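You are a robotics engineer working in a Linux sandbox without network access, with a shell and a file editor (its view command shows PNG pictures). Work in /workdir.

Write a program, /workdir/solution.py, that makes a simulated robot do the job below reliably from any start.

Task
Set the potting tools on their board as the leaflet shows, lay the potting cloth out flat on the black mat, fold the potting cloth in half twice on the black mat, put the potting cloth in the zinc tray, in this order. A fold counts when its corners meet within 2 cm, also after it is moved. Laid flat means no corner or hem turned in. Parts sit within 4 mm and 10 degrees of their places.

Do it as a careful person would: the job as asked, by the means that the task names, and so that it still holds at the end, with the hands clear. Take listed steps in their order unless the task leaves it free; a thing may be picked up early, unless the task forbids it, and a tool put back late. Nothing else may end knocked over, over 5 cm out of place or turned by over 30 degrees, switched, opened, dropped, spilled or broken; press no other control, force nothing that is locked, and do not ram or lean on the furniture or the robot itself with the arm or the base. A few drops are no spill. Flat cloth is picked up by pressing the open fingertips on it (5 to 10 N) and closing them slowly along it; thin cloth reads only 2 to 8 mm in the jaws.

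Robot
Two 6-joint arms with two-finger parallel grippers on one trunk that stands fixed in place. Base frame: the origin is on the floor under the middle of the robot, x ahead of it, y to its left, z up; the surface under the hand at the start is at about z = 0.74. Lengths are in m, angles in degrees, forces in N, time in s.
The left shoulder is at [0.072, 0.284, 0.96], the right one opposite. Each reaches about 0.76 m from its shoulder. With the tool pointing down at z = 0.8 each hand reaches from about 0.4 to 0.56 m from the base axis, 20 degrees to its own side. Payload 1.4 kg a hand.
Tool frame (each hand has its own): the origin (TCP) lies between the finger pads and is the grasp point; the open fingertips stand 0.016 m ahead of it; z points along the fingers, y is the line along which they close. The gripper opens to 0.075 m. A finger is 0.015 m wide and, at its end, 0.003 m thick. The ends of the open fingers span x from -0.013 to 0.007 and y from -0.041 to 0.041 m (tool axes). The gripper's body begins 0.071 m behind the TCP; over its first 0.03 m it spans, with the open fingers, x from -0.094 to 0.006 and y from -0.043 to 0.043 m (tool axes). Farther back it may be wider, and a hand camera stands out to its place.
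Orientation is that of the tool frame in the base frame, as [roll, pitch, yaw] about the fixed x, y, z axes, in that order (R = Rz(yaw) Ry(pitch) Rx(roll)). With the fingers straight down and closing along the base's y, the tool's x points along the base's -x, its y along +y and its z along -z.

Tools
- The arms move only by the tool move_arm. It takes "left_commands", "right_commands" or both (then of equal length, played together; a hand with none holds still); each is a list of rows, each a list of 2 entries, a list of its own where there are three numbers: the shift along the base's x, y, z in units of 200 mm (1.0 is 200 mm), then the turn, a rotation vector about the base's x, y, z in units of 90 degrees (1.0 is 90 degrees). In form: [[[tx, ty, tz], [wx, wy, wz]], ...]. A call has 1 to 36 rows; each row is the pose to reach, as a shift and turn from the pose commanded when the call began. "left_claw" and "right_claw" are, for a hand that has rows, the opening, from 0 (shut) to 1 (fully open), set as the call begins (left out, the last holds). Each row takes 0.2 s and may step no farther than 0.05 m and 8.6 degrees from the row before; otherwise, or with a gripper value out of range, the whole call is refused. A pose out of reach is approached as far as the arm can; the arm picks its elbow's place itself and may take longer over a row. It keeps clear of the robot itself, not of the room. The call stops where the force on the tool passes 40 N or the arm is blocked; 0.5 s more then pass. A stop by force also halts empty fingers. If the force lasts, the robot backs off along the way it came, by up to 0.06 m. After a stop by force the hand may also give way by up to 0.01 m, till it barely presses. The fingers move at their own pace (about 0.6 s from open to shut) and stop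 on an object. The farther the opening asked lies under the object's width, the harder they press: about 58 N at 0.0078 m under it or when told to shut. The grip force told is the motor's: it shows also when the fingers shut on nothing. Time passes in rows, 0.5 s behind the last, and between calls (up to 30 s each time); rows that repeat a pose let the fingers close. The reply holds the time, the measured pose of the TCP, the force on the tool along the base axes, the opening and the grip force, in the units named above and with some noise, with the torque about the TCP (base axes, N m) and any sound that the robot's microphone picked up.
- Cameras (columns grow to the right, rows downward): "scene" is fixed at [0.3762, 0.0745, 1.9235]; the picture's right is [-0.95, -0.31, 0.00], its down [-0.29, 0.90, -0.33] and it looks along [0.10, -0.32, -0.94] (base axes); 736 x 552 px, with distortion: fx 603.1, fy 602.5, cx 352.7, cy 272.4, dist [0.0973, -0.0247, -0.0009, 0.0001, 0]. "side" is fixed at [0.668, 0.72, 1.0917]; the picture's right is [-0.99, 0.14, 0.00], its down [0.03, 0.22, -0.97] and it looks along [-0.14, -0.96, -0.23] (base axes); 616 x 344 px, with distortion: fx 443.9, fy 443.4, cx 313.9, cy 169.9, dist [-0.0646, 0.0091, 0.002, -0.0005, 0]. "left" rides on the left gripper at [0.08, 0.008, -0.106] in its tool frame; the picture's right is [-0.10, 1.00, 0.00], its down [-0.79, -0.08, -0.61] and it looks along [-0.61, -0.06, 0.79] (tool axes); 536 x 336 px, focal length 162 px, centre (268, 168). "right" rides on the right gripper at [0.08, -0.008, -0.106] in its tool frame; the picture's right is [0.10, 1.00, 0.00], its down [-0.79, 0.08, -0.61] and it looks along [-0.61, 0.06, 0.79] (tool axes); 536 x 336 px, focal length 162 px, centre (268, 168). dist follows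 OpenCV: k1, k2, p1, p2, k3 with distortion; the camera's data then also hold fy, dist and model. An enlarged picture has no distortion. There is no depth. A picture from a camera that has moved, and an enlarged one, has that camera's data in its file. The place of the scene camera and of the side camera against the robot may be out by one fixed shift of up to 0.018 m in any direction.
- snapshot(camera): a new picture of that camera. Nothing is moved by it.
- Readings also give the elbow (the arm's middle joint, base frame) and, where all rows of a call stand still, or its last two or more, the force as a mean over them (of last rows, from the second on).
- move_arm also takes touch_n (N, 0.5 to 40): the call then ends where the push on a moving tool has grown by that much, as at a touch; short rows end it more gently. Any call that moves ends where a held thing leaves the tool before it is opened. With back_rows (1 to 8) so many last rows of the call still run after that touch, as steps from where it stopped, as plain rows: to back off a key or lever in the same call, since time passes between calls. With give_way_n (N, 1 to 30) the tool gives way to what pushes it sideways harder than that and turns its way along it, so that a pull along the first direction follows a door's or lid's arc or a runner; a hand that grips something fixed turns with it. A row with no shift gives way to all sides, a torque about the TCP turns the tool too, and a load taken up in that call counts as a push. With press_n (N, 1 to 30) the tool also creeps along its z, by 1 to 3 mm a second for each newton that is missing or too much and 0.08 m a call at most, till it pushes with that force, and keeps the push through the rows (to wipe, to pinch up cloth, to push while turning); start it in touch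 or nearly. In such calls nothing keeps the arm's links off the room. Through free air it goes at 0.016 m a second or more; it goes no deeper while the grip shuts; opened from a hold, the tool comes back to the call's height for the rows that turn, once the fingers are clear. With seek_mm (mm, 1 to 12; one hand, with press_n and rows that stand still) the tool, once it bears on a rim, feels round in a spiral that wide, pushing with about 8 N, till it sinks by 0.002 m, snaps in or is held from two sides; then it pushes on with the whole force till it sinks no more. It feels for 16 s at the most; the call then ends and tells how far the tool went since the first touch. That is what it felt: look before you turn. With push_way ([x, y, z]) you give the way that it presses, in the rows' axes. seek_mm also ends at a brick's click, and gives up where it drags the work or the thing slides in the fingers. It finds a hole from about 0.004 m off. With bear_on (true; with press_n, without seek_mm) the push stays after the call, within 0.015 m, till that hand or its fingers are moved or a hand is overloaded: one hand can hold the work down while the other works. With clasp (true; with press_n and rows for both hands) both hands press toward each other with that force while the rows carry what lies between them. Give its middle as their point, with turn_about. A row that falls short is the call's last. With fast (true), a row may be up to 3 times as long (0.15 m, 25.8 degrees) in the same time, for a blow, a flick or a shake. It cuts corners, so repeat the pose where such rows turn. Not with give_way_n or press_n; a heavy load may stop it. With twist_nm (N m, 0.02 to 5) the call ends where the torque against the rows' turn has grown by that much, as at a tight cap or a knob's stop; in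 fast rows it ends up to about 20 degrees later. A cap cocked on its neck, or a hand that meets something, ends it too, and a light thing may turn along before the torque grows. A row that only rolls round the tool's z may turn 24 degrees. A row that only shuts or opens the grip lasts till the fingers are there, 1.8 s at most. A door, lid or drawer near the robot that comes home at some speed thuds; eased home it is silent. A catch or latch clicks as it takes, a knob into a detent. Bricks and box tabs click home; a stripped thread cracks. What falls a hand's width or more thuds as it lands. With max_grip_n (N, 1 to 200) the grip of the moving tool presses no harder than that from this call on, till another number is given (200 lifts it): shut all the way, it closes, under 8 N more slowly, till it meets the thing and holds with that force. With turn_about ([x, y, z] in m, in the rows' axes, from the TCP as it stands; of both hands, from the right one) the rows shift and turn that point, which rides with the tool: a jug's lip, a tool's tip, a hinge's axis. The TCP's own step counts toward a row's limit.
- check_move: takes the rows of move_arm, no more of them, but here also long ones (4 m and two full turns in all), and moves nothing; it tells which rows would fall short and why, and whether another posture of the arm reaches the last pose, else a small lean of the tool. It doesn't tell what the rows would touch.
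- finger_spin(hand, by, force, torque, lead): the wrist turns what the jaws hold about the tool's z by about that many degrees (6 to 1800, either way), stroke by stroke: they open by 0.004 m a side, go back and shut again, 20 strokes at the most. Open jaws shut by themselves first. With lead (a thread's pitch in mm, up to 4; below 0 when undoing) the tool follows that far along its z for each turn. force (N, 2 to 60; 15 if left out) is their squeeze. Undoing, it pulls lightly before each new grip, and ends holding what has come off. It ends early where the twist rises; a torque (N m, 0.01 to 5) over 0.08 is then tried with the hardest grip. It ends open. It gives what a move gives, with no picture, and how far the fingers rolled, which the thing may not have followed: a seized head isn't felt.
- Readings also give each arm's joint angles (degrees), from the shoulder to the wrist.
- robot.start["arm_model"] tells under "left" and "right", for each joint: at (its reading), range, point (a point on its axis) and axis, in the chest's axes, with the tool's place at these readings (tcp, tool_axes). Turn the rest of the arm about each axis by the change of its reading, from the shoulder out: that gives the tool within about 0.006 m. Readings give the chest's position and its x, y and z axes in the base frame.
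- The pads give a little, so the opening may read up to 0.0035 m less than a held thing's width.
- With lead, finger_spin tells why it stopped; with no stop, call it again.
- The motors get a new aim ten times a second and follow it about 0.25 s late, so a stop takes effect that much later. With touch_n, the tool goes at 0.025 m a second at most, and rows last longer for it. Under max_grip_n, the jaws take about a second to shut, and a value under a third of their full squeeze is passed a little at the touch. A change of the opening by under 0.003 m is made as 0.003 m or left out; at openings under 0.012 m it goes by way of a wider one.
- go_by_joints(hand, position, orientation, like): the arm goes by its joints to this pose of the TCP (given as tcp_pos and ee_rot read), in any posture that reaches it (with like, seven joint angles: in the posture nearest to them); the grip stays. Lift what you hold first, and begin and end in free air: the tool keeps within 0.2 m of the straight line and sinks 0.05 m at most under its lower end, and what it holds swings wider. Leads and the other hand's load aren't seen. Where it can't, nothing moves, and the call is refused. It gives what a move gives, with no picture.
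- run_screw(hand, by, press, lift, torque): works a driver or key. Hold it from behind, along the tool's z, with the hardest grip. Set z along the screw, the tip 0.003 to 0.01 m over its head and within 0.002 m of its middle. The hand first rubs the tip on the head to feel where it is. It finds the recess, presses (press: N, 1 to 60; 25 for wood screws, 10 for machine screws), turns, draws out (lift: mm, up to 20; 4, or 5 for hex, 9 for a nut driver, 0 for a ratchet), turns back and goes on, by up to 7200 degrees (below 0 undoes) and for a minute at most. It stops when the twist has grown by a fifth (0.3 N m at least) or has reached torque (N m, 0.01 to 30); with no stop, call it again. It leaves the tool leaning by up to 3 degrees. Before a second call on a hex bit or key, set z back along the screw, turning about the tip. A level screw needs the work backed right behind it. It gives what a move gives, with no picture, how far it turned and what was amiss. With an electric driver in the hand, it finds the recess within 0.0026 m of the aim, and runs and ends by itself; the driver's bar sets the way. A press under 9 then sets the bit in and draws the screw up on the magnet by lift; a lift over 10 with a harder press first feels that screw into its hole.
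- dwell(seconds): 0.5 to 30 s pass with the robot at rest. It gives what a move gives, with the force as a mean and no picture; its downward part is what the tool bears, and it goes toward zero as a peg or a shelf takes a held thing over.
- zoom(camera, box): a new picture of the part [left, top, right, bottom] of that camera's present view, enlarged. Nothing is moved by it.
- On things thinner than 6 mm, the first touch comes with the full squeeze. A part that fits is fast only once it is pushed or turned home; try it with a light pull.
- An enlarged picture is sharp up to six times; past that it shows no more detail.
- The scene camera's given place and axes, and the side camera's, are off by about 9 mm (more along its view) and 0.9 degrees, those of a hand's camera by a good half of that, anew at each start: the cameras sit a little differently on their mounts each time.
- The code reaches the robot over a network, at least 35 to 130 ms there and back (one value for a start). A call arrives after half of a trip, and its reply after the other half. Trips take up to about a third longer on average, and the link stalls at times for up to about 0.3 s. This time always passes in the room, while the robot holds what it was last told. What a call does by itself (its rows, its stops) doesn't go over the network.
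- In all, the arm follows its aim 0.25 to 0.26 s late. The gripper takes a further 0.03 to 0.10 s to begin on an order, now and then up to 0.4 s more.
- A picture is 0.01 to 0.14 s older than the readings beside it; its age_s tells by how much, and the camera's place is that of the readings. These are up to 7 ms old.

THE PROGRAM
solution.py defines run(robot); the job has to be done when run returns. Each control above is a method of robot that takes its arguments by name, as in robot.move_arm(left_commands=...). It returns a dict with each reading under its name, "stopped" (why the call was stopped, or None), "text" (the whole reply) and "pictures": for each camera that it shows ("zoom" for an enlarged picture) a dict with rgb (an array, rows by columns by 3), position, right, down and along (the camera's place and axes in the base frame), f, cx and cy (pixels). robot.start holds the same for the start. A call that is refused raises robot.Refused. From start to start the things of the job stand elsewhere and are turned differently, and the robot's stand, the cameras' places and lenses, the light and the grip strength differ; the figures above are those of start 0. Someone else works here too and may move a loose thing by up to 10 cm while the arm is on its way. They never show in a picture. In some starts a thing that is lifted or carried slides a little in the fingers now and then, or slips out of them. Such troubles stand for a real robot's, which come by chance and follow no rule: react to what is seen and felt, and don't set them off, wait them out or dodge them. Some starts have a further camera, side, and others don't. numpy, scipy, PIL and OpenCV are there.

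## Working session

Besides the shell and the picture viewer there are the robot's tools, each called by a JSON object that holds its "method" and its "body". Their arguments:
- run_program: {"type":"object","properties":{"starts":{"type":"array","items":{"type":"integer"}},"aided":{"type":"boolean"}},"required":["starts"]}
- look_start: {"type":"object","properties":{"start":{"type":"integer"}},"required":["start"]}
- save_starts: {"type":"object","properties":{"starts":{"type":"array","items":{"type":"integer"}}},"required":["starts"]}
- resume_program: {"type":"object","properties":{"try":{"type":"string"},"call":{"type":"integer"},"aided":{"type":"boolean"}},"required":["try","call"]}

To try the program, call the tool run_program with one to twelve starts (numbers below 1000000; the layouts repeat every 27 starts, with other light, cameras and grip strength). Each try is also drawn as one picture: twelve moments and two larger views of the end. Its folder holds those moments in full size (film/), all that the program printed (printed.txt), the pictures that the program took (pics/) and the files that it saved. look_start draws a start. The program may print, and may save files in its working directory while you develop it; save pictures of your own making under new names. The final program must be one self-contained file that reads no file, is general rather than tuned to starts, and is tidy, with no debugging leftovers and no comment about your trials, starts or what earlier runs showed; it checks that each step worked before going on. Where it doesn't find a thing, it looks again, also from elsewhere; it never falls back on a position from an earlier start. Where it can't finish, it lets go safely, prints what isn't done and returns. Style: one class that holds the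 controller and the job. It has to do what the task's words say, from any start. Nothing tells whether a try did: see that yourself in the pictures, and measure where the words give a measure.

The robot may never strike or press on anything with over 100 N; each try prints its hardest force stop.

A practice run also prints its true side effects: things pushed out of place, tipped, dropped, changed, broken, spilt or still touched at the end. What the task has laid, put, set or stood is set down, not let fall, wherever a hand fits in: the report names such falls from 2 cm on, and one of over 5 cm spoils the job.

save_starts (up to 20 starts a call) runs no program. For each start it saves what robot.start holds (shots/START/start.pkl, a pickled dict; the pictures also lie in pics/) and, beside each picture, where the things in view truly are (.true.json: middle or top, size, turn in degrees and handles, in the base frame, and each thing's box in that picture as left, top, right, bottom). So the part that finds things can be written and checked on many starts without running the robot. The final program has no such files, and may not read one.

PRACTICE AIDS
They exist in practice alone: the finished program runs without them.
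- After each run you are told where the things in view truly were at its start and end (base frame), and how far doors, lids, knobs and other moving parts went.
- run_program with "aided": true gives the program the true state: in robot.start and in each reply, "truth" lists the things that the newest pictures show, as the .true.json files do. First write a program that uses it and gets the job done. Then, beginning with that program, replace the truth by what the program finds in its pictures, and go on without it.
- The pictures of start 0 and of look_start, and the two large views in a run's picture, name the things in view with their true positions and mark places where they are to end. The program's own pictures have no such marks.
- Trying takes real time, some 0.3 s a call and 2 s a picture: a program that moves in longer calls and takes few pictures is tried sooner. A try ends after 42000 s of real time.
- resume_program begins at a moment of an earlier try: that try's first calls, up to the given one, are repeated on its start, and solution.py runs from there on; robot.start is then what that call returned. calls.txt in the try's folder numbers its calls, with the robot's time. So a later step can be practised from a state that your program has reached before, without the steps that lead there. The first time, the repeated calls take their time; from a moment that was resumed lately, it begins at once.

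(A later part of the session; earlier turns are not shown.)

```bash
cd /workdir && cat > t112.py <<'E'
from tr import *
import re,math
rows=[]
for f in sorted(glob.glob('runs/0[3-7]*/dev.txt')):
    n=int(f[5:8])
    if n<33: continue
    i=int(re.search(r'start(\d+)',f)[1]);yaw=truth(i%27)['tool board']['yaw'];hand=None;down=None;lean=0
    for l in open(f):
        if l.startswith('MOVE'):
            hand='left' if ' left ' in l else 'right';m=re.search(r'lean (-?\d+)',l);lean=int(m[1]) if m else 0
            m=re.search(r'to \[(.*)\]',l);to=list(map(float,m[1].split())) if m else [.5,.3]
        if l.startswith('   down'): down=eval(l[8:l.index(']]')+2])[0]
        m=re.match(r'===== (\w+ \w+) True TRUE \[(.*)\]',l)
        if m and down:
            v=list(map(float,m[2].split()));a=math.radians(yaw);tool=m[1].split()[0] in('white','purple','blue','yellow','red')
            if tool and n>=44: v[1]+=1
            b=math.atan2(to[1]-(.284 if hand=='left' else -.284),to[0]-.072)
            R=lambda t:np.array([[math.cos(t),-math.sin(t)],[math.sin(t),math.cos(t)]])
            rows.append([n,i,tool,hand=='left',lean,yaw,*v[:2],*(R(a-b)@v[:2]),*(R(-b)@down[:2]),*(R(-a)@down[:2])])
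a=np.array(rows,float);a=a[np.abs(a[:,6:8]).max(1)<8];np.set_printoptions(precision=1,suppress=True)
print(sorted(set(a[:,5])))
for name,s in (('old',a[:,0]<44),('new',a[:,0]>=44)):
  for t in (0,1):
    b=a[s&(a[:,2]==t)];print(name,t,len(b),'board',b[:,6:8].mean(0),b[:,6:8].std(0),'radial',b[:,8:10].mean(0),b[:,8:10].std(0),'down radial',b[:,10:12].mean(0),b[:,10:12].std(0),'corr %.2f'%np.corrcoef(b[:,6],b[:,12])[0,1])
E
python t112.py; grep -n "SLOT_X\|TAGS =" src/*.py | head -8
```

```text
src/b_vision.py:213:TAGS = {"white": 0.01, "purple": -0.03, "blue": -0.07, "yellow": -0.11, "red": -0.15}
src/b_vision.py:214:TAG_X, SLOT_X, TAG_HALF = 0.0415, -0.040, np.array([0.032, 0.008])
src/b_vision.py:244:    marks = [(colour, x) for colour in ("blue", "purple", "red", "white") for x in (TAG_X, SLOT_X)[:1 + (colour in filled)]]
src/b_vision.py:247:    pattern = BOARD_PATTERN + [(box_grid((SLOT_X, TAGS[colour]), (0.024, 0), 0.016, 0.008), colour, 0.16) for colour in filled]
src/f_items.py:88:    return kit_item(name, [SLOT_X, TAGS[tag] + 0.001, 0.009 - SLOT_DEPTH], parts, step=step, upright=False, rest=0.009, width=0.018, force=25,
src/f_items.py:98:RIB, RIB_WIDTH = np.array([SLOT_X - 0.024, -0.009, -0.004]), 0.02Traceback (most recent call last):
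  File "/workdir/t112.py", line 12, in <module>
    if l.startswith('   down'): down=eval(l[8:l.index(']]')+2])[0]
                                     ~~~~^^^^^^^^^^^^^^^^^^^^^^
  File "<string>", line 1
    s -129 z 2 [0, 0] [[-189 87 9] [-187 88 1] [180 91 9] [184 93 9]]
           ^
SyntaxError: invalid syntax
```

```bash
cd /workdir && sed -i "s/l.startswith('   down')/l.startswith('   down [[')/" t112.py && python t112.py; grep -l "TAGS\[tag\] + 0.001" runs/*/solution.py | head -1; python - <<'E'
from tr import *
t=truth(0);print(t['tool board']);print(t['red mini spade'])
import json;d=json.load(open('shots/0/pics/000_scene.true.json'));print([k for k in d])
E
```

```text
[np.float64(-177.0), np.float64(-147.0), np.float64(-60.0), np.float64(-40.0), np.float64(-32.0), np.float64(-30.0), np.float64(-26.0), np.float64(-22.0), np.float64(-18.0), np.float64(-7.0), np.float64(4.0), np.float64(11.0), np.float64(73.0), np.float64(87.0), np.float64(128.0), np.float64(158.0), np.float64(169.0)]
old 0 52 board [0.2 0.3] [0.8 0.9] radial [-0.2  0.2] [1.  0.8] down radial [-0.5  0. ] [1.2 1.3] corr 0.27
old 1 55 board [ 0.8 -0.3] [1.  1.2] radial [0.1 0.4] [1.1 1.3] down radial [0.3 0.1] [1.1 0.7] corr 0.35
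new 0 66 board [1.  0.5] [0.9 1.1] radial [ 0.4 -0.1] [1.2 1.2] down radial [-0.1  0.2] [1.6 1.1] corr 0.11
new 1 74 board [0.8 0.4] [1.3 1.4] radial [0.2 0.1] [1.6 1.3] down radial [-0.4  0.1] [1.5 1.1] corr 0.50
runs/033_start1/solution.py
{'name': 'tool board', 'centre': [0.71, -0.031, 0.75], 'size': [0.184, 0.35, 0.02], 'yaw': -32.0, 'tilt': 0, 'foot_top_z': [0.74, 0.76], 'box': [106, 291, 317, 489]}
{'name': 'red mini spade', 'centre': [0.221, -0.808, 0.753], 'size': [0.145, 0.022, 0.018], 'yaw': 48.0, 'tilt': 0, 'foot_top_z': [0.744, 0.762], 'box': [529, 96, 587, 131]}
['time_s', 'things']
```

```bash
cd /workdir && python - <<'E'
from ed import *
sub('src/k_items.py','''        return left[2] < 0.0025 or (left[2] < 0.007 and norm(left[:2]) < 0.0025)''','''        return left[2] < 0.007 and norm(left[:2]) < (0.004 if left[2] < 0.0025 else 0.0025)''')
sub('src/k_items.py','norm(miss[0, :2]) > 0.005 or','norm(miss[0, :2]) > 0.0038 or')
sub('src/k_items.py','''            if move is None or move.final:
                break''','''            if move is None or move.final or not stands(move.start):
                break''')
sub('src/g_arms.py','''            self.gains[hand] = np.median([g for g in (colour_gain(cam.rgb) for cam in views[hand]) if g is not None], 0)''',
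'''            self.gains[hand] = np.median([g for g in (colour_gain(cam.rgb) for cam in views[hand]) if g is not None] or [np.ones(3)], 0)''')
E
sed -n 1,260p src/p_cloth.py
```

```text
    # ------------------------------------------------------------ handling the cloth

    def look_at_cloth(self, name="scene", near=None, half=0.36):
        """The cloth as a camera shows it round the mat or round a place, or None."""
        grid = lift_to(plan_points(self.mat[:2, 3] if near is None else near, half), MAT_Z + 0.002)
        cam = self.zoom_on(name, grid[::len(grid) - 1, ::len(grid) - 1].reshape(-1, 3))
        hidden = cam.covered.astype(np.uint8)
        paint_hull(hidden, cam, apply(self.board, box_corners([0, 0, -0.01], [*BOARD_HALF + 0.003, 0.011])))
        for part in [s for parts in self.item_solids().values() for s in parts]:
            paint_hull(hidden, cam, apply(part.T, box_corners([0, 0, 0], part.half + part.radius * np.array([1, 1, 0]))))
        pixels = project(cam, grid)
        tones, unknown = sample(cam.tones, pixels), (sample(hidden, pixels) > 0) | ~in_view(cam, pixels)
        unknown[[0, -1]] = unknown[:, [0, -1]] = True
        x, y, _ = np.moveaxis(apply(inverse(self.table_frame()), grid), 2, 0)
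        unknown |= (x < -MAT_HALF[0] - 0.012) | ((x > LEAFLET_FOOT[0]) & (y > LEAFLET_FOOT[1]))
        on_mat = (np.abs(apply(inverse(self.mat), grid)[..., :2]) < MAT_HALF).all(2)
        bare = on_mat & ~unknown & (tones[..., 0] - tones[..., 1] < 0.13)
        if bare.sum() > 2000:
            tones[..., :2] -= np.median(tones[bare], 0)[:2] - 0.02
        view = cloth_view(grid[0, 0, :2], tones, unknown, near)
        if view: view.rgb = sample(cam.rgb, pixels); view.tones = tones; view.unk = unknown  # DEV
        return view

    def pinch_options(self, hand, point, along, gap, play=0.2, moves=(), height=MAT_Z):
        """Tool poses that set both fingertips on the mat, closing about along a heading, and can go on by these moves; and their costs."""
        options = [(off, hand_axes(along + off + side, lean)) for off in np.unique([-play, 0, play])
                   for side in (-math.pi / 2, math.pi / 2) for lean in np.radians(np.arange(-28, 41, 4))]
        T = tip_poses(np.array([R for _, R in options]), lift_to(point, height))
        slack, room = self.pose_quality(hand, T, gap, skip=("table", OTHER[hand]))
        for move in [pose(p=0.05 * UP), *moves]:
            slack = np.minimum(slack, self.angles_for(hand, move @ T)[1])
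        return T, (3 * np.abs([off for off, _ in options]) + 4 * (1 + T[:, 2, 2]) + 4 * np.maximum(0.25 - slack, 0)
                   + 60 * np.maximum(0.025 - room, 0) + 50 * ((slack < 0.03) | (room < 0.006)))

    def pinch_pair(self, points, along, gap, play=0.0):
        """Poses for both hands to pinch at their points side by side, and their cost."""
        (A, a), (B, b) = (self.pinch_options(h, points[h], along[h], gap, play) for h in HANDS)
        i, k = np.unravel_index(np.argsort(a[:, None] + b, axis=None)[:1300], (len(a), len(b)))
        cost = a[i] + b[k]
        if cost[0] < 50:
            cost += 2 * crowding(self.arms_apart({"left": A[i], "right": B[k]}, gap))
        return {"left": A[i[cost.argmin()]], "right": B[k[cost.argmin()]]}, float(cost.min())

    def work_jaws(self, hands, gap, rows=1, **options):
        """Sets the opening while the arms keep their aim."""
        call = {}
        for h in hands:
            call[h + "_commands"], call[h + "_claw"] = [[[0, 0, 0], [0, 0, 0]]] * rows, min(1.0, gap / FULL_GAP)
        self.reading = self.robot.move_arm(**call, **options)
        for h in hands:
            self.aim_lost[h] = bool(self.aim_lost[h] or self.reading["stopped"] or "press_n" in options)

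    def push(self, hands, force):
        """Options of a move that keep the fingertips pressed straight down."""
        return {"press_n": force, "push_way": unit(sum(unit(give(h, self.motor_angles(h))[1]) for h in hands)).tolist()}

    def touch_down(self, poses, gap, force, within=0.01):
        """Sets the open fingertips on the cloth, this near their places along the closing line, and presses; tells whether they got there."""
        aims = dict(poses)
        for _ in range(3):
            if self.follow({h: [shifted(T, z * UP) for z in (0.027, 0.02, 0.014)] for h, T in aims.items()}, 0.025):
                return False
            if max(self.settle(h, shifted(T, 0.014 * UP), 0.0015, 2) for h, T in aims.items()) > 0.015:
                return False
            self.follow({h: [shifted(T, 0.001 * UP)] for h, T in aims.items()}, 0.006, free=False, still=1)
            misses = {h: (self.tip(h) - apply(poses[h], FINGERTIP)) * [1, 1, 0] for h in aims}
            aims = {h: shifted(T, -0.7 * misses[h]) for h, T in aims.items() if abs(misses[h] @ T[:3, 1]) > within}
            if not aims:
                break
            log('   again', {h: np.round(misses[h] * 1e3, 1) for h in aims})  # DEV
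        self.press(poses, gap, force)
        return True

    def press(self, poses, gap, force):
        """Presses down the fingertips that stand at these poses."""
        self.trail = [{h: self.tip(h) for h in poses}]  # DEV
        angles = {h: self.angles_for(h, shifted(self.where(h), np.clip(T[2, 3] - 0.001 - self.where(h)[2, 3], -0.004, 0) * UP))[0] for h, T in poses.items()}
        self.play({h: [q + force * give(h, q)[0]] for h, q in angles.items()})
        self.work_jaws(poses, gap, 2, **self.push(poses, force))
        self.trail.append({h: self.tip(h) for h in poses})  # DEV

    def gather(self, hands):
        """Shuts the pressing fingers slowly along the cloth."""
        for grip in (6, 25):
            self.work_jaws(hands, 0, max_grip_n=grip, **self.push(hands, PINCH_FORCE))

    def pinch(self, poses, gap, lift=0.025, within=0.01):
        """Pinches the cloth up with one or both hands; tells whether they hold it."""
        if not self.touch_down(poses, gap, PINCH_FORCE, within):
            return False
        self.gather(poses)
        self.trail.append({h: self.tip(h) for h in poses})  # DEV
        if lift:
            self.follow({h: [shifted(self.where(h), lift * UP)] for h in poses}, 0.015)
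        for h, T in poses.items(): log('   pinch', h, 'lean', round(np.degrees(np.arccos(-T[2, 2]))), self.gap(h), np.round((np.array([t[h] for t in self.trail]) - apply(T, FINGERTIP)) * 1e3).astype(int).tolist())  # DEV
        return all(map(self.holds_cloth, poses))

    def stroke(self, hand, T, by, gap, swing=0.0):
        """Presses the fingertips on the cloth and draws it along the mat, turning it as well; they go on by what they still lack."""
        if self.travel(hand, shifted(T, 0.05 * UP), gap, still=0) or not self.touch_down({hand: T}, gap, 3):
            return
        axes, start, by = self.where(hand)[:3, :3], self.tip(hand), lift_to(by, 0.0)
        self.aim[hand], done, wanted = self.motor_angles(hand), np.zeros(4), np.r_[by - min(0.006, norm(by)) * unit(by), swing]
        for _ in range(3):
            count = math.ceil(max(norm((wanted - done)[:3]) / 0.01 + 0.4, abs(wanted[3] - done[3]) / 0.07))
            steps = np.linspace(done, wanted, count + 1)[1:]
            path = tip_poses(np.array([turn(angle * UP) @ axes for angle in steps[:, 3]]), start + steps[:, :3])
            stopped, rest = self.play({hand: list(self.angles_for(hand, path)[0])}, **self.push([hand], 3)), start + by - self.tip(hand)
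            self.trail.append({hand: self.tip(hand)})  # DEV
            if stopped or rest @ unit(by) < 0.007:
                break
            done, wanted = wanted, wanted + np.r_[0.9 * rest[:2], 0, 0]
        self.follow({hand: [shifted(self.where(hand), 0.05 * UP)]}, 0.02, still=0)
        log('   stroke', hand, np.round(by * 1e3), round(np.degrees(swing)), np.round((np.array([t[hand] for t in self.trail[1:]]) - apply(T, FINGERTIP)) * 1e3).astype(int).tolist())  # DEV

    def holds_cloth(self, hand):
        return 0.001 < self.gap(hand) < 0.03

    def cloth_shift(self, hand, view, point):
        """How far the cloth round a point lies from where a view showed it, as a hand's camera sees it; None if it is not that cloth."""
        near = self.look_at_cloth(hand, point, 0.06)
        if near is None:
            return None
        known = (near.unknown == 0).astype(np.float32)
        wider = plan_sample(view, view.red, plan_points(point, 0.082))
        scores = np.nan_to_num(cv2.matchTemplate(wider, near.red, cv2.TM_CCOEFF_NORMED, mask=known), posinf=0, neginf=0)
        scores = cv2.resize(scores, None, fx=4, fy=4, interpolation=cv2.INTER_CUBIC)
        shift = 0.022 - ((np.array(cv2.minMaxLoc(scores)[3]) + 0.5) / 4 - 0.5) * PLAN_STEP
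        log('   shift', hand, np.round(shift * 1e3, 1), '%.2f' % scores.max(), 'known %.2f' % known.mean()); dev_near(self, near, view, point)  # DEV
        return shift if scores.max() > 0.6 and np.abs(shift).max() < 0.021 else None

    def let_go(self, hands, gap=0.04):
        self.work_jaws(hands, gap)
        self.follow({h: [shifted(self.where(h), 0.07 * UP)] for h in hands}, 0.025, still=0)

    def stretch(self, longest):
        """Draws the hands apart until the cloth between them is taut; gives the length that it has between them."""
        poses = {h: self.where(h) for h in HANDS}
        span = self.tip("left") - self.tip("right")
        wanted = reached = norm(span)
        while wanted < longest and wanted - reached < 0.02 and all(map(self.holds_cloth, HANDS)):
            wanted += 0.03
            self.follow({h: [shifted(poses[h], SIDE[h] * unit(span) * (wanted - norm(span)) / 2)] for h in HANDS}, 0.02, free=False)
            reached = norm(self.tip("left") - self.tip("right"))
        log('   stretch %.3f -> %.3f %.3f' % (norm(span), wanted, reached), self.gap('left'), self.gap('right'))  # DEV
        return reached - 0.6 * (wanted - reached)

    # ------------------------------------------------------------ laying the cloth down

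    def ground_costs(self):
        """Maps of the places round the mat: how unfit each is for the cloth, and the room that a hand and a hem have there."""
        grid = box_grid(self.mat[:2, 3], (0.6, 0.6), 0.01, MAT_Z + 0.008)
        parts = self.furniture()
        tall = [s for group in self.item_solids().values() for s in group if s.half[2] > 0.015]

        def away(solids, z=0.0):
            return np.min([distance_to(s, grid + z * UP) for s in solids] + [np.ones(len(grid))], 0)

        def within(distance, margin):
            return np.clip(1 - distance / margin, 0, 1)

        off_mat, tray = distance_to(solid(self.mat, (*MAT_HALF, 0.1)), grid), [solid(self.tray, (*TRAY_HALF, TRAY_RIM))]
        platform = away([solid(pose(p=PLATFORM[0]), PLATFORM[1] + [0, 0, 0.1])])
        front = apply(inverse(self.table_frame()), grid)[:, 0] + MAT_HALF[0] + 0.012
        cost = (np.clip(off_mat / 0.015 + 0.5, 0, 1) + 8 * np.maximum(off_mat, 0) + 6 * within(away(tray), 0.015)
                + 15 * within(away(parts["board"]), 0.02) + 15 * within(away(tall), 0.06) + 6 * within(platform, 0.02)
                + 6 * within(away(parts["leaflet"], 0.03), 0.02) + 4 * within(front, 0.01))
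        room = np.min([away(tray + parts["board"]), away(tall) - 0.03, platform - 0.02, front + 0.01], 0)
        free = np.min([away(tray + parts["board"]), away(tall) - 0.03, away(parts["leaflet"], 0.03), front + 0.045], 0)
        return NS(origin=grid[0, :2], cost=cost.reshape(121, 121), room=room.reshape(121, 121), free=free.reshape(121, 121))

    def lay_options(self, hands, span, outline, drag, central=False):
        """Places to lay the cloth, best first. The hands end a span apart; outline(s) is the cloth's half width s behind them."""
        ground, (behind, widths) = self.ground_costs(), np.array(outline).T
        s = np.linspace(behind[0], behind[-1], 13)
        shape = np.array([(-b, w * k) for b, w in zip(s, np.interp(s, behind, widths)) for k in np.linspace(-1, 1, 13)])
        trail = shape[-13:] - [drag, 0]
        middles = box_grid(self.mat[:2, 3], (0.15, 0.15), 0.01)[:, :2]
        options = []
        for way in heading(self.mat[:, 0]) + np.radians(np.arange(0, 360, 10)):
            m = direction(way)
            axes, fronts = np.array([m, across(m)]), middles + m * behind[-1] / 2
            aim = self.mat[:2, 3] + 0.015 * m if central else [self.mat[0, 3] - 0.02, 0.0]
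            common = (map_value(ground, ground.cost, fronts[:, None] + shape @ axes).mean(1)
                      + 0.04 * map_value(ground, ground.cost, fronts[:, None] + trail @ axes).mean(1)
                      + 0.3 * np.abs(middles - aim).sum(1))
            for side in (1, -1) if len(hands) == 2 else (0,):
                if side * m[0] < -0.2:
                    continue
                cost, ends = common + abs(side) * (1 - side * m[0]) * (0.5 - 0.4 * side * m[0]), {}
                for h in hands:
                    ends[h] = fronts + side * SIDE[h] * across(m) * span / 2
                    last, first = (np.linalg.norm(p - SHOULDER[h][:2], axis=1) for p in (ends[h], ends[h] - m * behind[-1]))
                    cost = cost + (4 * np.maximum(last - 0.63, 0) + 20 * np.maximum(last - 0.68, 0) + 6 * np.maximum(0.2 - last, 0)
                                   + 3 * np.maximum(first - 0.63, 0) + 20 * np.maximum(first - 0.72, 0) + 6 * np.maximum(0.19 - first, 0)
                                   + 12 * np.maximum(0.03 - map_value(ground, ground.room, ends[h]), 0))
                k = cost.argmin()
                options.append(NS(cost=float(cost[k]), way=m, side=side, ends={h: ends[h][k] for h in hands}))
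        return sorted(options, key=lambda o: o.cost)

    def lay_down(self, options, length, grips):
        """Trails the hanging cloth of this length onto the mat at the first place that the arms can serve; gives that place."""
        starts, platform = {h: self.where(h) for h in grips}, solid(pose(p=PLATFORM[0]), PLATFORM[1] + [0, 0, 1])
        for option, drag in [(o, d) for o in options[:4] for d in (0.07, 0.035, 0.0)] + [(o, 0.0) for o in options[4:12]]:
            steps = [(-length - drag - 0.015, length + 0.035, 0, 0), (-length - drag + 0.125, length - 0.04, 0, 0), *LANDING]
            routes, axes, aside = {}, {}, across(option.way)
            for h, grip in grips.items():
                upright = turn(UP * (heading(-option.way) - grip.inward)) @ grip.pose[:3, :3]
                routes[h] = [lift_to(option.ends[h] + s * option.way + pull * option.side * SIDE[h] * aside, MAT_Z + z) for s, z, pull, _ in steps]
                axes[h] = [turn(-tilt * lift_to(aside, 0.0)) @ upright for *_, tilt in steps]
            if any(distance_to(platform, route[0]) < 0.025 for route in routes.values()):
                continue
            plans, cost = self.plan_routes(starts, routes, axes)
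            if cost < 50 and self.passable(plans):
                log('   lay', 'way %.0f' % np.degrees(heading(option.way)), 'cost %.2f %.1f' % (option.cost, cost), 'drag', drag, 'len %.2f' % length, list(option.ends.values()))  # DEV
                self.follow(plans, 0.03, free=False)
                return option
            if cost < 50: log('   impassable')  # DEV
        return None

    # ------------------------------------------------------------ spreading the cloth

    def reach_for(self, hand, spots):
        """How hard it is for a hand to pinch each spot, and where: one that is too far off has to be stroked nearer first."""
        count, ground = len(spots.hem), self.ground_costs()
        efforts = [self.pinch_options(hand, spots.points[k], heading(spots.along[k]), PINCH_GAP)[1].min() for k in np.arange(1, count + 1, 3) % count]
        efforts, handy = np.repeat(efforts, 3)[:count], ground.origin + 0.01 * np.argwhere((ground.room > 0.05) & (ground.cost < 2))
        handy = np.vstack([handy[np.linalg.norm(handy - SHOULDER[hand][:2], axis=1) < EASY_REACH], SHOULDER[hand][:2]])
        excess, nearest = cKDTree(handy).query(spots.points)
        away = np.min([np.linalg.norm(spots.points - SHOULDER[h][:2], axis=1) for h in HANDS], 0)
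        fetched = (efforts >= 50) & (excess > 0.01) & (excess < 0.16) & (away < 0.67)
        return np.where(fetched, 3 + 40 * excess, efforts), np.where(fetched[:, None], handy[nearest], spots.points)

    def choose_grips(self, view, trailing, rng, noise, both=True):
        """The two spots of the outline that are most worth holding, by their hands in the order to take them; or else one spot."""
        def grip(hand, k, T):
            return NS(spot=spots.points[k], point=places[hand][k], along=spots.along[k], hem=spots.hem[k], pose=T)

        spots, worth, places = edge_spots(view), {}, {}
        liking = ndimage.gaussian_filter1d(rng.normal(0, 5 * noise, len(spots.hem)), 7, mode="wrap")
        liking += np.clip(3 * (spots.points - view.middle) @ trailing, -0.25, 0.1)
        for hand in HANDS:
            efforts, places[hand] = self.reach_for(hand, spots)
            worth[hand] = spots.worth + liking - 0.15 * efforts
        span = places["left"][:, None] - places["right"]
        score = (worth["left"][:, None] + worth["right"] + hold_worth(spots)
                 + np.interp(span[..., 1] / (np.linalg.norm(span, axis=2) + 1e-9), [-0.5, -0.3, 1.0], [-50, -0.6, 0]))
        best, near = NS(score=-1.5, grips=None), np.linalg.norm(spots.points[:, None] - spots.points, axis=2) < 0.025
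        for _ in range(25 * both):
            i, k = np.unravel_index(score.argmax(), score.shape)
            if score[i, k] < best.score:
                break
            pair = {"left": i, "right": k}
            poses, cost = self.pinch_pair({h: places[h][pair[h]] for h in HANDS}, {h: heading(spots.along[pair[h]]) for h in HANDS}, PINCH_GAP, 0.2)
            approaches = {h: np.array([shifted(poses[h], max(SIDE[h] * z, 0) * UP) for z in (-0.14, -0.07, 0, 0.07, 0.14)]) for h in HANDS}
            cramped = crowding(self.arms_apart(approaches, PINCH_GAP))
            barred = {"right": cramped[:2].max(), "left": cramped[3:].max()}
            rating = score[i, k] - 0.3 * cramped[2] - 0.02 * min(barred.values()) - 0.005 * max(barred.values())
            if cost < 50 and rating > best.score:
```

```bash
cd /workdir && sed -n 261,510p src/p_cloth.py
```

```text
                best = NS(score=rating, grips={h: grip(h, pair[h], poses[h])
                                               for h in sorted(HANDS, key=lambda h: -spots.hem[pair[h]] - 0.1 * barred[h])})
                best.text = 'score %.2f worth %.1f %.1f hold %.1f len %.3f dir %d cost %.1f fetch %s' % (score[i, k], spots.worth[i], spots.worth[k], hold_worth(spots)[i, k], norm(spots.points[i] - spots.points[k]), np.degrees(heading(span[i, k])), cost, [int(1e3 * norm(g.point - g.spot)) for g in best.grips.values()])  # DEV
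            score[np.ix_(near[i], near[k])] = -math.inf
        if best.grips:
            log('   pair', best.text)  # DEV
            return best.grips
        hand = max(HANDS, key=lambda h: worth[h].max())
        k = worth[hand].argmax()
        poses, costs = self.pinch_options(hand, places[hand][k], heading(spots.along[k]), PINCH_GAP)
        return {hand: grip(hand, k, poses[costs.argmin()])} if costs.min() < 50 else None

    def grip_anew(self, hand, grip, camera):
        """The grip at about the same place as a camera shows the cloth now, or None."""
        view = self.look_at_cloth(camera, grip.point, 0.13)
        if view is None:
            return None
        spots = edge_spots(view)
        off = np.linalg.norm(spots.points - grip.point, axis=1)
        k = np.argmax(spots.worth - (off / 0.03) ** 2 + spots.along @ grip.along)
        T, cost = self.pinch_options(hand, spots.points[k], heading(spots.along[k]), PINCH_GAP)
        cost += (3 * (3 - (T[:, :3, :3] * grip.pose[:3, :3]).sum((1, 2)))
                 + 2 * crowding(self.arms_apart({hand: T, OTHER[hand]: self.where(OTHER[hand])[None]}, PINCH_GAP)))
        log('   moved', hand, camera, np.round((spots.points[k] - grip.point) * 1e3), 'hem %.1f worth %.1f cost %.1f' % (spots.hem[k], spots.worth[k], cost.min()))  # DEV
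        if off[k] > 0.045 or spots.worth[k] < -1.5 or cost.min() >= 50:
            return None
        return NS(spot=grip.spot, point=spots.points[k], along=spots.along[k], hem=spots.hem[k], pose=T[cost.argmin()])

    def take_edge(self, hand, grip):
        """Looks at a spot of the edge once more and pinches it; gives the grip that holds, or None."""
        for attempt in range(3):
            seen = self.grip_anew(hand, grip, "scene")
            if seen is None and not self.travel(hand, shifted(grip.pose, 0.1 * UP), PINCH_GAP):
                seen = self.grip_anew(hand, grip, hand)
            if seen is None:
                break
            grip, gap = seen, PINCH_GAP + 0.005 * attempt
            T = shifted(grip.pose, lift_to(0.006 * attempt * across(grip.along), 0.0))
            if self.travel(hand, shifted(T, 0.07 * UP), gap, still=0):
                break
            dev_pinch(self, hand, T)  # DEV
            if self.pinch({hand: T}, gap) and (self.gap(hand) < 0.009 or attempt == 2):
                return grip
            self.let_go([hand], PINCH_GAP)
        return None

    def lay_from_one_hand(self, hand, grip):
        """Draws the cloth over the mat with the one hand that holds it."""
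        grip.inward = heading(self.mat[:2, 3] - self.tip(hand)[:2])
        self.carry({hand: [np.r_[(self.tip(hand)[:2] + self.mat[:2, 3]) / 2, max(self.tip(hand)[2], MAT_Z + 0.25)]]})
        return self.lay_down(self.lay_options([hand], 0.0, [(0.0, 0.03), (0.34, 0.14)], 0.07), 0.36, {hand: grip})

    def lay_from_both_hands(self, view, held, overturn):
        """Lifts the cloth, draws it taut and lays it down; if it can with the side that lay up still up, or else turned over as asked."""
        span, middle = held["left"].spot - held["right"].spot, (held["left"].spot + held["right"].spot) / 2
        body = (view.middle - middle) @ across(unit(span)) * (-1 if overturn else 1)
        width = norm(self.tip("left") - self.tip("right"))
        first = self.lay_options(HANDS, 0.3, [(-0.045, 0.17), (0.33, HALF_SIDE)], 0.07)[0]
        line = first.ends["left"] - first.ends["right"]
        over = (first.ends["left"] + first.ends["right"]) / 2 - 0.18 * first.way
        up = {h: np.r_[self.tip(h)[:2] + 0.3 * (view.middle - middle), MAT_Z + 0.16] for h in HANDS}
        high = {h: np.r_[over + SIDE[h] * unit(line) * max(width, min(width + 0.04, 0.2)) / 2, MAT_Z + 0.41] for h in HANDS}
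        swing = turn([0, 0, wrap(heading(line) - heading(span))])
        if not self.carry({h: [up[h], high[h]] for h in HANDS}, {h: [held[h].pose[:3, :3], swing @ held[h].pose[:3, :3]] for h in HANDS}):
            log('   NO LIFT')  # DEV
            return None
        width = self.stretch(0.47)
        if not all(map(self.holds_cloth, HANDS)):
            return None
        dev_hang(self)  # DEV
        length = float(np.interp(width, [0.2, 0.3, 0.37, 0.43], [0.39, 0.33, 0.315, 0.29]))
        outline = [(-0.02, width / 2 + 0.02), (length, min(width / 2 + 0.05, HALF_SIDE))]
        options = sorted(self.lay_options(HANDS, width, outline, 0.07, 0.32 < width < 0.38), key=lambda o: o.cost + 1.0 * (o.side * body < -0.04))
        log('   flip', round(body, 3), options[0].side)  # DEV
        for side in (options[0].side, -options[0].side):
            for h in HANDS:
                held[h].inward = heading(span) + side * math.pi / 2
            laid = self.lay_down([o for o in options if o.side == side], length, held)
            if laid:
                return laid
        return None

    def put_down(self, gap=0.04):
        """Brings whatever cloth the hands still hold down to the mat, and lets go."""
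        hands = [h for h in HANDS if self.gap(h) < 0.03 and not self.parked(h)]
        for _ in range(3):
            high = [h for h in hands if self.holds_cloth(h) and self.tip(h)[2] > MAT_Z + 0.03]
            if high:
                inward = self.mat[:2, 3] - np.mean([self.tip(h)[:2] for h in high], 0)
                log('   put down', high)  # DEV
                any(self.carry({h: [np.r_[self.tip(h)[:2] + s * inward, MAT_Z + 0.015]] for h in high}, free=False) for s in (0.7, 1.0, 0.3, 0.0))
        if hands:
            self.let_go(hands, gap)

    def spread_once(self, view, grips, overturn):
        """Takes the cloth by its edge, with both hands or one, and lays it down anew; gives the way that its free side trails."""
        held = {}
        for grip in grips.values():
            if norm(grip.point - grip.spot) > 0 and self.draw_cloth(grip.spot + 0.008 * across(grip.along), grip.point - grip.spot, gap=0.035):
                self.park()
                dev_fetched(self, grips)  # DEV
        for hand in grips:
            grip = self.take_edge(hand, grips[hand])
            if grip is not None:
                held[hand] = grip
                if len(held) < len(grips):
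                    self.carry({hand: [self.tip(hand) + lift_to(0.015 * unit(grips[OTHER[hand]].point - grip.point), 0.0)]}, still=0)
        laid = self.lay_from_both_hands(view, held, overturn) if len(held) == 2 else None
        holding = [h for h in held if self.holds_cloth(h)]
        if len(holding) == 1 and (self.tip(holding[0])[2] > MAT_Z + 0.08 or view.share < 0.5 or len(grips) == 1):
            self.work_jaws([OTHER[holding[0]]], PINCH_GAP)
            self.park([OTHER[holding[0]]])
            laid = self.lay_from_one_hand(holding[0], held[holding[0]])
        self.put_down()
        return -laid.way if laid else np.zeros(2)

    # ------------------------------------------------------------ smoothing the cloth

    def cloth_in_sight(self):
        """The cloth, wherever it lies on the table, as the scene camera shows it or else a hand's; or None."""
        self.park()
        self.track_furniture(self.picture("scene"))
        looks = [("scene", middle) for middle in (None, *apply(self.table_frame(), [[0, 0.4, 0], [0, -0.4, 0]])[:, :2])]
        for camera, middle in itertools.chain(looks, ((hand, None) for hand in self.lookouts())):
            view = self.look_at_cloth(camera, middle)
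            if view is not None and view.share > 0.08:
                return view
        return None

    def best_square(self, corners):
        """The corners of the nearest good place on the mat for the outspread cloth."""
        ground, middle = self.ground_costs(), corners.mean(0)
        yaw = heading(sum(direction(heading(c - middle) - k * math.pi / 2) for k, c in enumerate(corners)))
        middles, options = box_grid(self.mat[:2, 3], (0.08, 0.08), 0.008)[:, :2], []
        for swing in np.radians(np.arange(-44, 45, 4)):
            cost = (8 * self.footprint_costs(ground, middles, direction(yaw + swing + math.pi / 4), (CLOTH_SIDE / 2 + 0.01,) * 2)
                    + np.linalg.norm(middles - middle, axis=1) + 0.2 * abs(swing) + 4 * np.maximum(middles[:, 0] - 0.5, 0))
            options.append((cost.min(), middles[cost.argmin()], yaw + swing))
        _, middle, yaw = min(options, key=lambda o: o[0])
        return np.array([middle + CLOTH_SIDE / math.sqrt(2) * direction(yaw + k * math.pi / 2) for k in range(4)])

    def draw_cloth(self, point, by, swing=0.0, gap=STROKE_GAP, height=MAT_Z):
        """Strokes the cloth from a point by a shift and a turn, with the hand that is best for it; tells whether one could."""
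        options, moves = [], [flat_pose(*point + s * by, 0.0, s * swing) @ pose(p=-lift_to(point, 0.0)) for s in (0.5, 1.0)]
        for hand, off in itertools.product(HANDS, (0.0, 0.4, -0.4, 0.8, -0.8, 1.2, -1.2)):
            T, cost = self.pinch_options(hand, point, heading(point - SHOULDER[hand][:2]) + math.pi / 2 + off, gap, 0.0, moves, height)
            _, room = self.pose_quality(hand, np.array(moves) @ T[cost.argmin()], gap, ("table", OTHER[hand]))
            options.append((cost.min() + 0.1 * abs(off) + norm(point - SHOULDER[hand][:2]) + 50 * (room.min() < 0.006), hand, T[cost.argmin()]))
        cost, hand, T = min(options, key=lambda o: o[0])
        if cost < 50:
            self.stroke(hand, T, by, gap, swing)
        return cost < 50

    def unroll(self, state, side, hemmed):
        """Draws the cloth away from a side that is pleated, or rolled under if its hem does not show; tells whether a hand could."""
        a, b, shorts = state.corners[side - 2], state.corners[side - 1], np.maximum(state.short[[side - 3, side - 1]], 0.006)
        ground, out, run = self.ground_costs(), across(unit(a - b)), min((0.015 if hemmed else 0.045) + 1.1 * shorts.max(), 0.135)
        edge, hem = a + (b - a) * (0.2 + 0.6 * shorts[1] / shorts.sum()), np.linspace(a, b, 20)
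        ways = sorted((direction(heading(out) + off) for off in (0.0, 0.25, -0.25)),
                      key=lambda way: self.footprint_costs(ground, (a + b) / 2 - HALF_SIDE * out + run * way, out, (HALF_SIDE,) * 2) - 3 * way @ out)
        strokes = [(edge - inset * out, part * run * way) for part in (1.0, 0.75) for inset in (0.035, 0.06, 0.09, 0.12) for way in ways
                   if map_value(ground, ground.free, hem + (part * run - 0.01) * way).min() > 0]
        return any(map_value(ground, ground.room, point + by) > 0.035 and self.draw_cloth(point, by, gap=WIDE_GAP) for point, by in strokes)

    def draw_corner(self, state, goal, worn):
        """Strokes the corner outward that most needs it, and has been least worn by strokes; gives the wear after that."""
        out = np.array([unit(c - goal.mean(0)) for c in goal])
        hidden = np.maximum(state.missing, np.maximum(state.notches, np.roll(state.notches, 1)))
        short = np.maximum(state.short, 0)
        need = (np.roll(hidden, 2) + 0.5 * hidden + 0.4 * np.maximum(state.slack, 0) + 0.3 * (short + np.roll(short, 1))
                + 0.5 * ((goal - state.corners) * out).sum(1))
        for k in np.argsort(-(need + 0.01) * 0.45 ** worn[state.ranks]):
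            by = goal[k] - state.corners[k] + out[k] * min(0.008 + 1.5 * hidden[k - 2], 0.05)
            outward = float(np.clip(by @ out[k], 0.016, 0.08))
            by = outward * out[k] + np.clip(by @ across(out[k]), -outward, outward) * across(out[k])
            point = state.corners[k] - out[k] * (0.036 + state.missing[k])
            if (state.missing[k] < 0.008 or k == state.missing.argmin()) and self.draw_cloth(point, by):
                return 0.7 * worn + (np.arange(4) == state.ranks[k])
        return worn

    def iron_corner(self, state, k):
        """Sweeps a fingertip outward under a corner that is turned in on top, and presses that flat; tells whether a hand could."""
        out = unit(state.corners[k] - state.middle)
        point, back = state.corners[k] - out * (0.007 + WIDE_GAP / 2), pose(p=lift_to(-out * max(0.065, 2 * state.missing[k] + 0.005), 0.0))
        options = {h: self.pinch_options(h, point, heading(out), WIDE_GAP, 0.5, [back]) for h in HANDS}
        hand = min(HANDS, key=lambda h: options[h][1].min())
        T = options[hand][0][options[hand][1].argmin()]
        T = shifted(T, (lift_to(out, 0.0) - T[:3, 1] * np.sign(T[:2, 1] @ out)) * WIDE_GAP / 2)
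        log('   iron', hand, k, '%.1f' % options[hand][1].min())  # DEV
        if options[hand][1].min() >= 50 or self.travel(hand, shifted(back @ T, 0.05 * UP), WIDE_GAP):
            return False
        for goal, step in ((shifted(back @ T, 0.006 * UP), 0.02), (shifted(T, 0.005 * UP), 0.012)):
            self.follow({hand: [shifted(goal, 0.0015 * UP)]}, step)
            self.settle(hand, goal, 0.002, 2)
        self.follow({hand: [shifted(T, 0.001 * UP)]}, 0.006, free=False)
        self.press({hand: T}, WIDE_GAP, PINCH_FORCE)
        self.let_go([hand], WIDE_GAP)
        return True

    def smooth(self, view, trailing):
        """Strokes the cloth outward until it lies square on the mat, or gets no better; gives the last view of it, or None."""
        worn, ironed, least, pulls = np.zeros(4), np.zeros(4), [], 0
        for count in range(20):
            state = view and squareness(view, heading(self.mat[:, 0]))
            if not state or not state.outspread:
                break
            goal, rolled = self.best_square(state.corners), rolled_side(view, state, trailing)
            astray = np.linalg.norm(goal - state.corners, axis=1).max()
            dev_smooth(self, view, state, astray)  # DEV
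            least.append(min(least[-1:] + [max(state.flaw, 0.3 * astray)]))
            if state.flaw < FLAT_FLAW + 0.0002 * count and astray < 0.018 + 0.003 * count:
                break
            if rolled and pulls < 4 and self.unroll(state, *rolled):
                pulls, trailing = pulls + 1, unit(state.corners[rolled[0]] - state.corners[rolled[0] - 1])
            elif state.short.max() > 0.05 or (len(least) > 6 and least[-1] > least[-7] - 0.002):
                break
            else:
                turned_in = state.missing * (np.roll(worn[state.ranks], 2) + ironed[state.ranks] > 0.4) * (state.short.max() < 0.025)
                k = turned_in.argmax()
                if turned_in[k] > 2 * FLAT_FLAW and ironed[state.ranks[k]] > 1:
                    break
                if turned_in[k] > FLAT_FLAW and ironed[state.ranks[k]] < 2 and self.iron_corner(state, k):
                    ironed[state.ranks[k]] += 1
                else:
                    worn = self.draw_corner(state, goal, worn)
            view = self.cloth_in_sight()
        return view

    def lay_flat(self):
        """Lays the cloth out until it lies flat on the mat; gives the view of it, or None.

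        A corner that stays turned in can only be ironed out from above, so the cloth is then turned over."""
        rng, trailing, self.heap = np.random.default_rng(int(self.reading["clock"])), np.zeros(2), []
        stalled, widest, turns, overturn = 0, 0.0, 0, False
        for _ in self.spreads:
            view, smoothed = self.cloth_in_sight(), not overturn
            view = self.smooth(view, trailing) if smoothed else view
            if view is None:
                continue
            state = squareness(view)
            overhang = distance_to(solid(self.mat, (*MAT_HALF, 0.1)), lift_to(state.corners, MAT_Z)).max()
            if state.outspread and state.flaw < FLAT_FLAW * min(1.4 + 0.3 * turns, 2.3) and overhang < 0.04:
                return view
            overturn = smoothed and view.share > 0.93 and state.missing.max() > max(1.4 * FLAT_FLAW, state.short.max())
            stalled, widest = (0, view.share) if view.share > min(widest + 0.04, 0.9) or stalled == 5 else (stalled + 1, widest)
            grips = self.choose_grips(view, trailing, rng, 0.03 + 0.07 * stalled, stalled < 5 or view.share > 0.68)
            dev_round(self, view, grips); overturn and log('   OVERTURN')  # DEV
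            trailing, turns = self.spread_once(view, grips, overturn) if grips else trailing, turns + overturn
        return None
```

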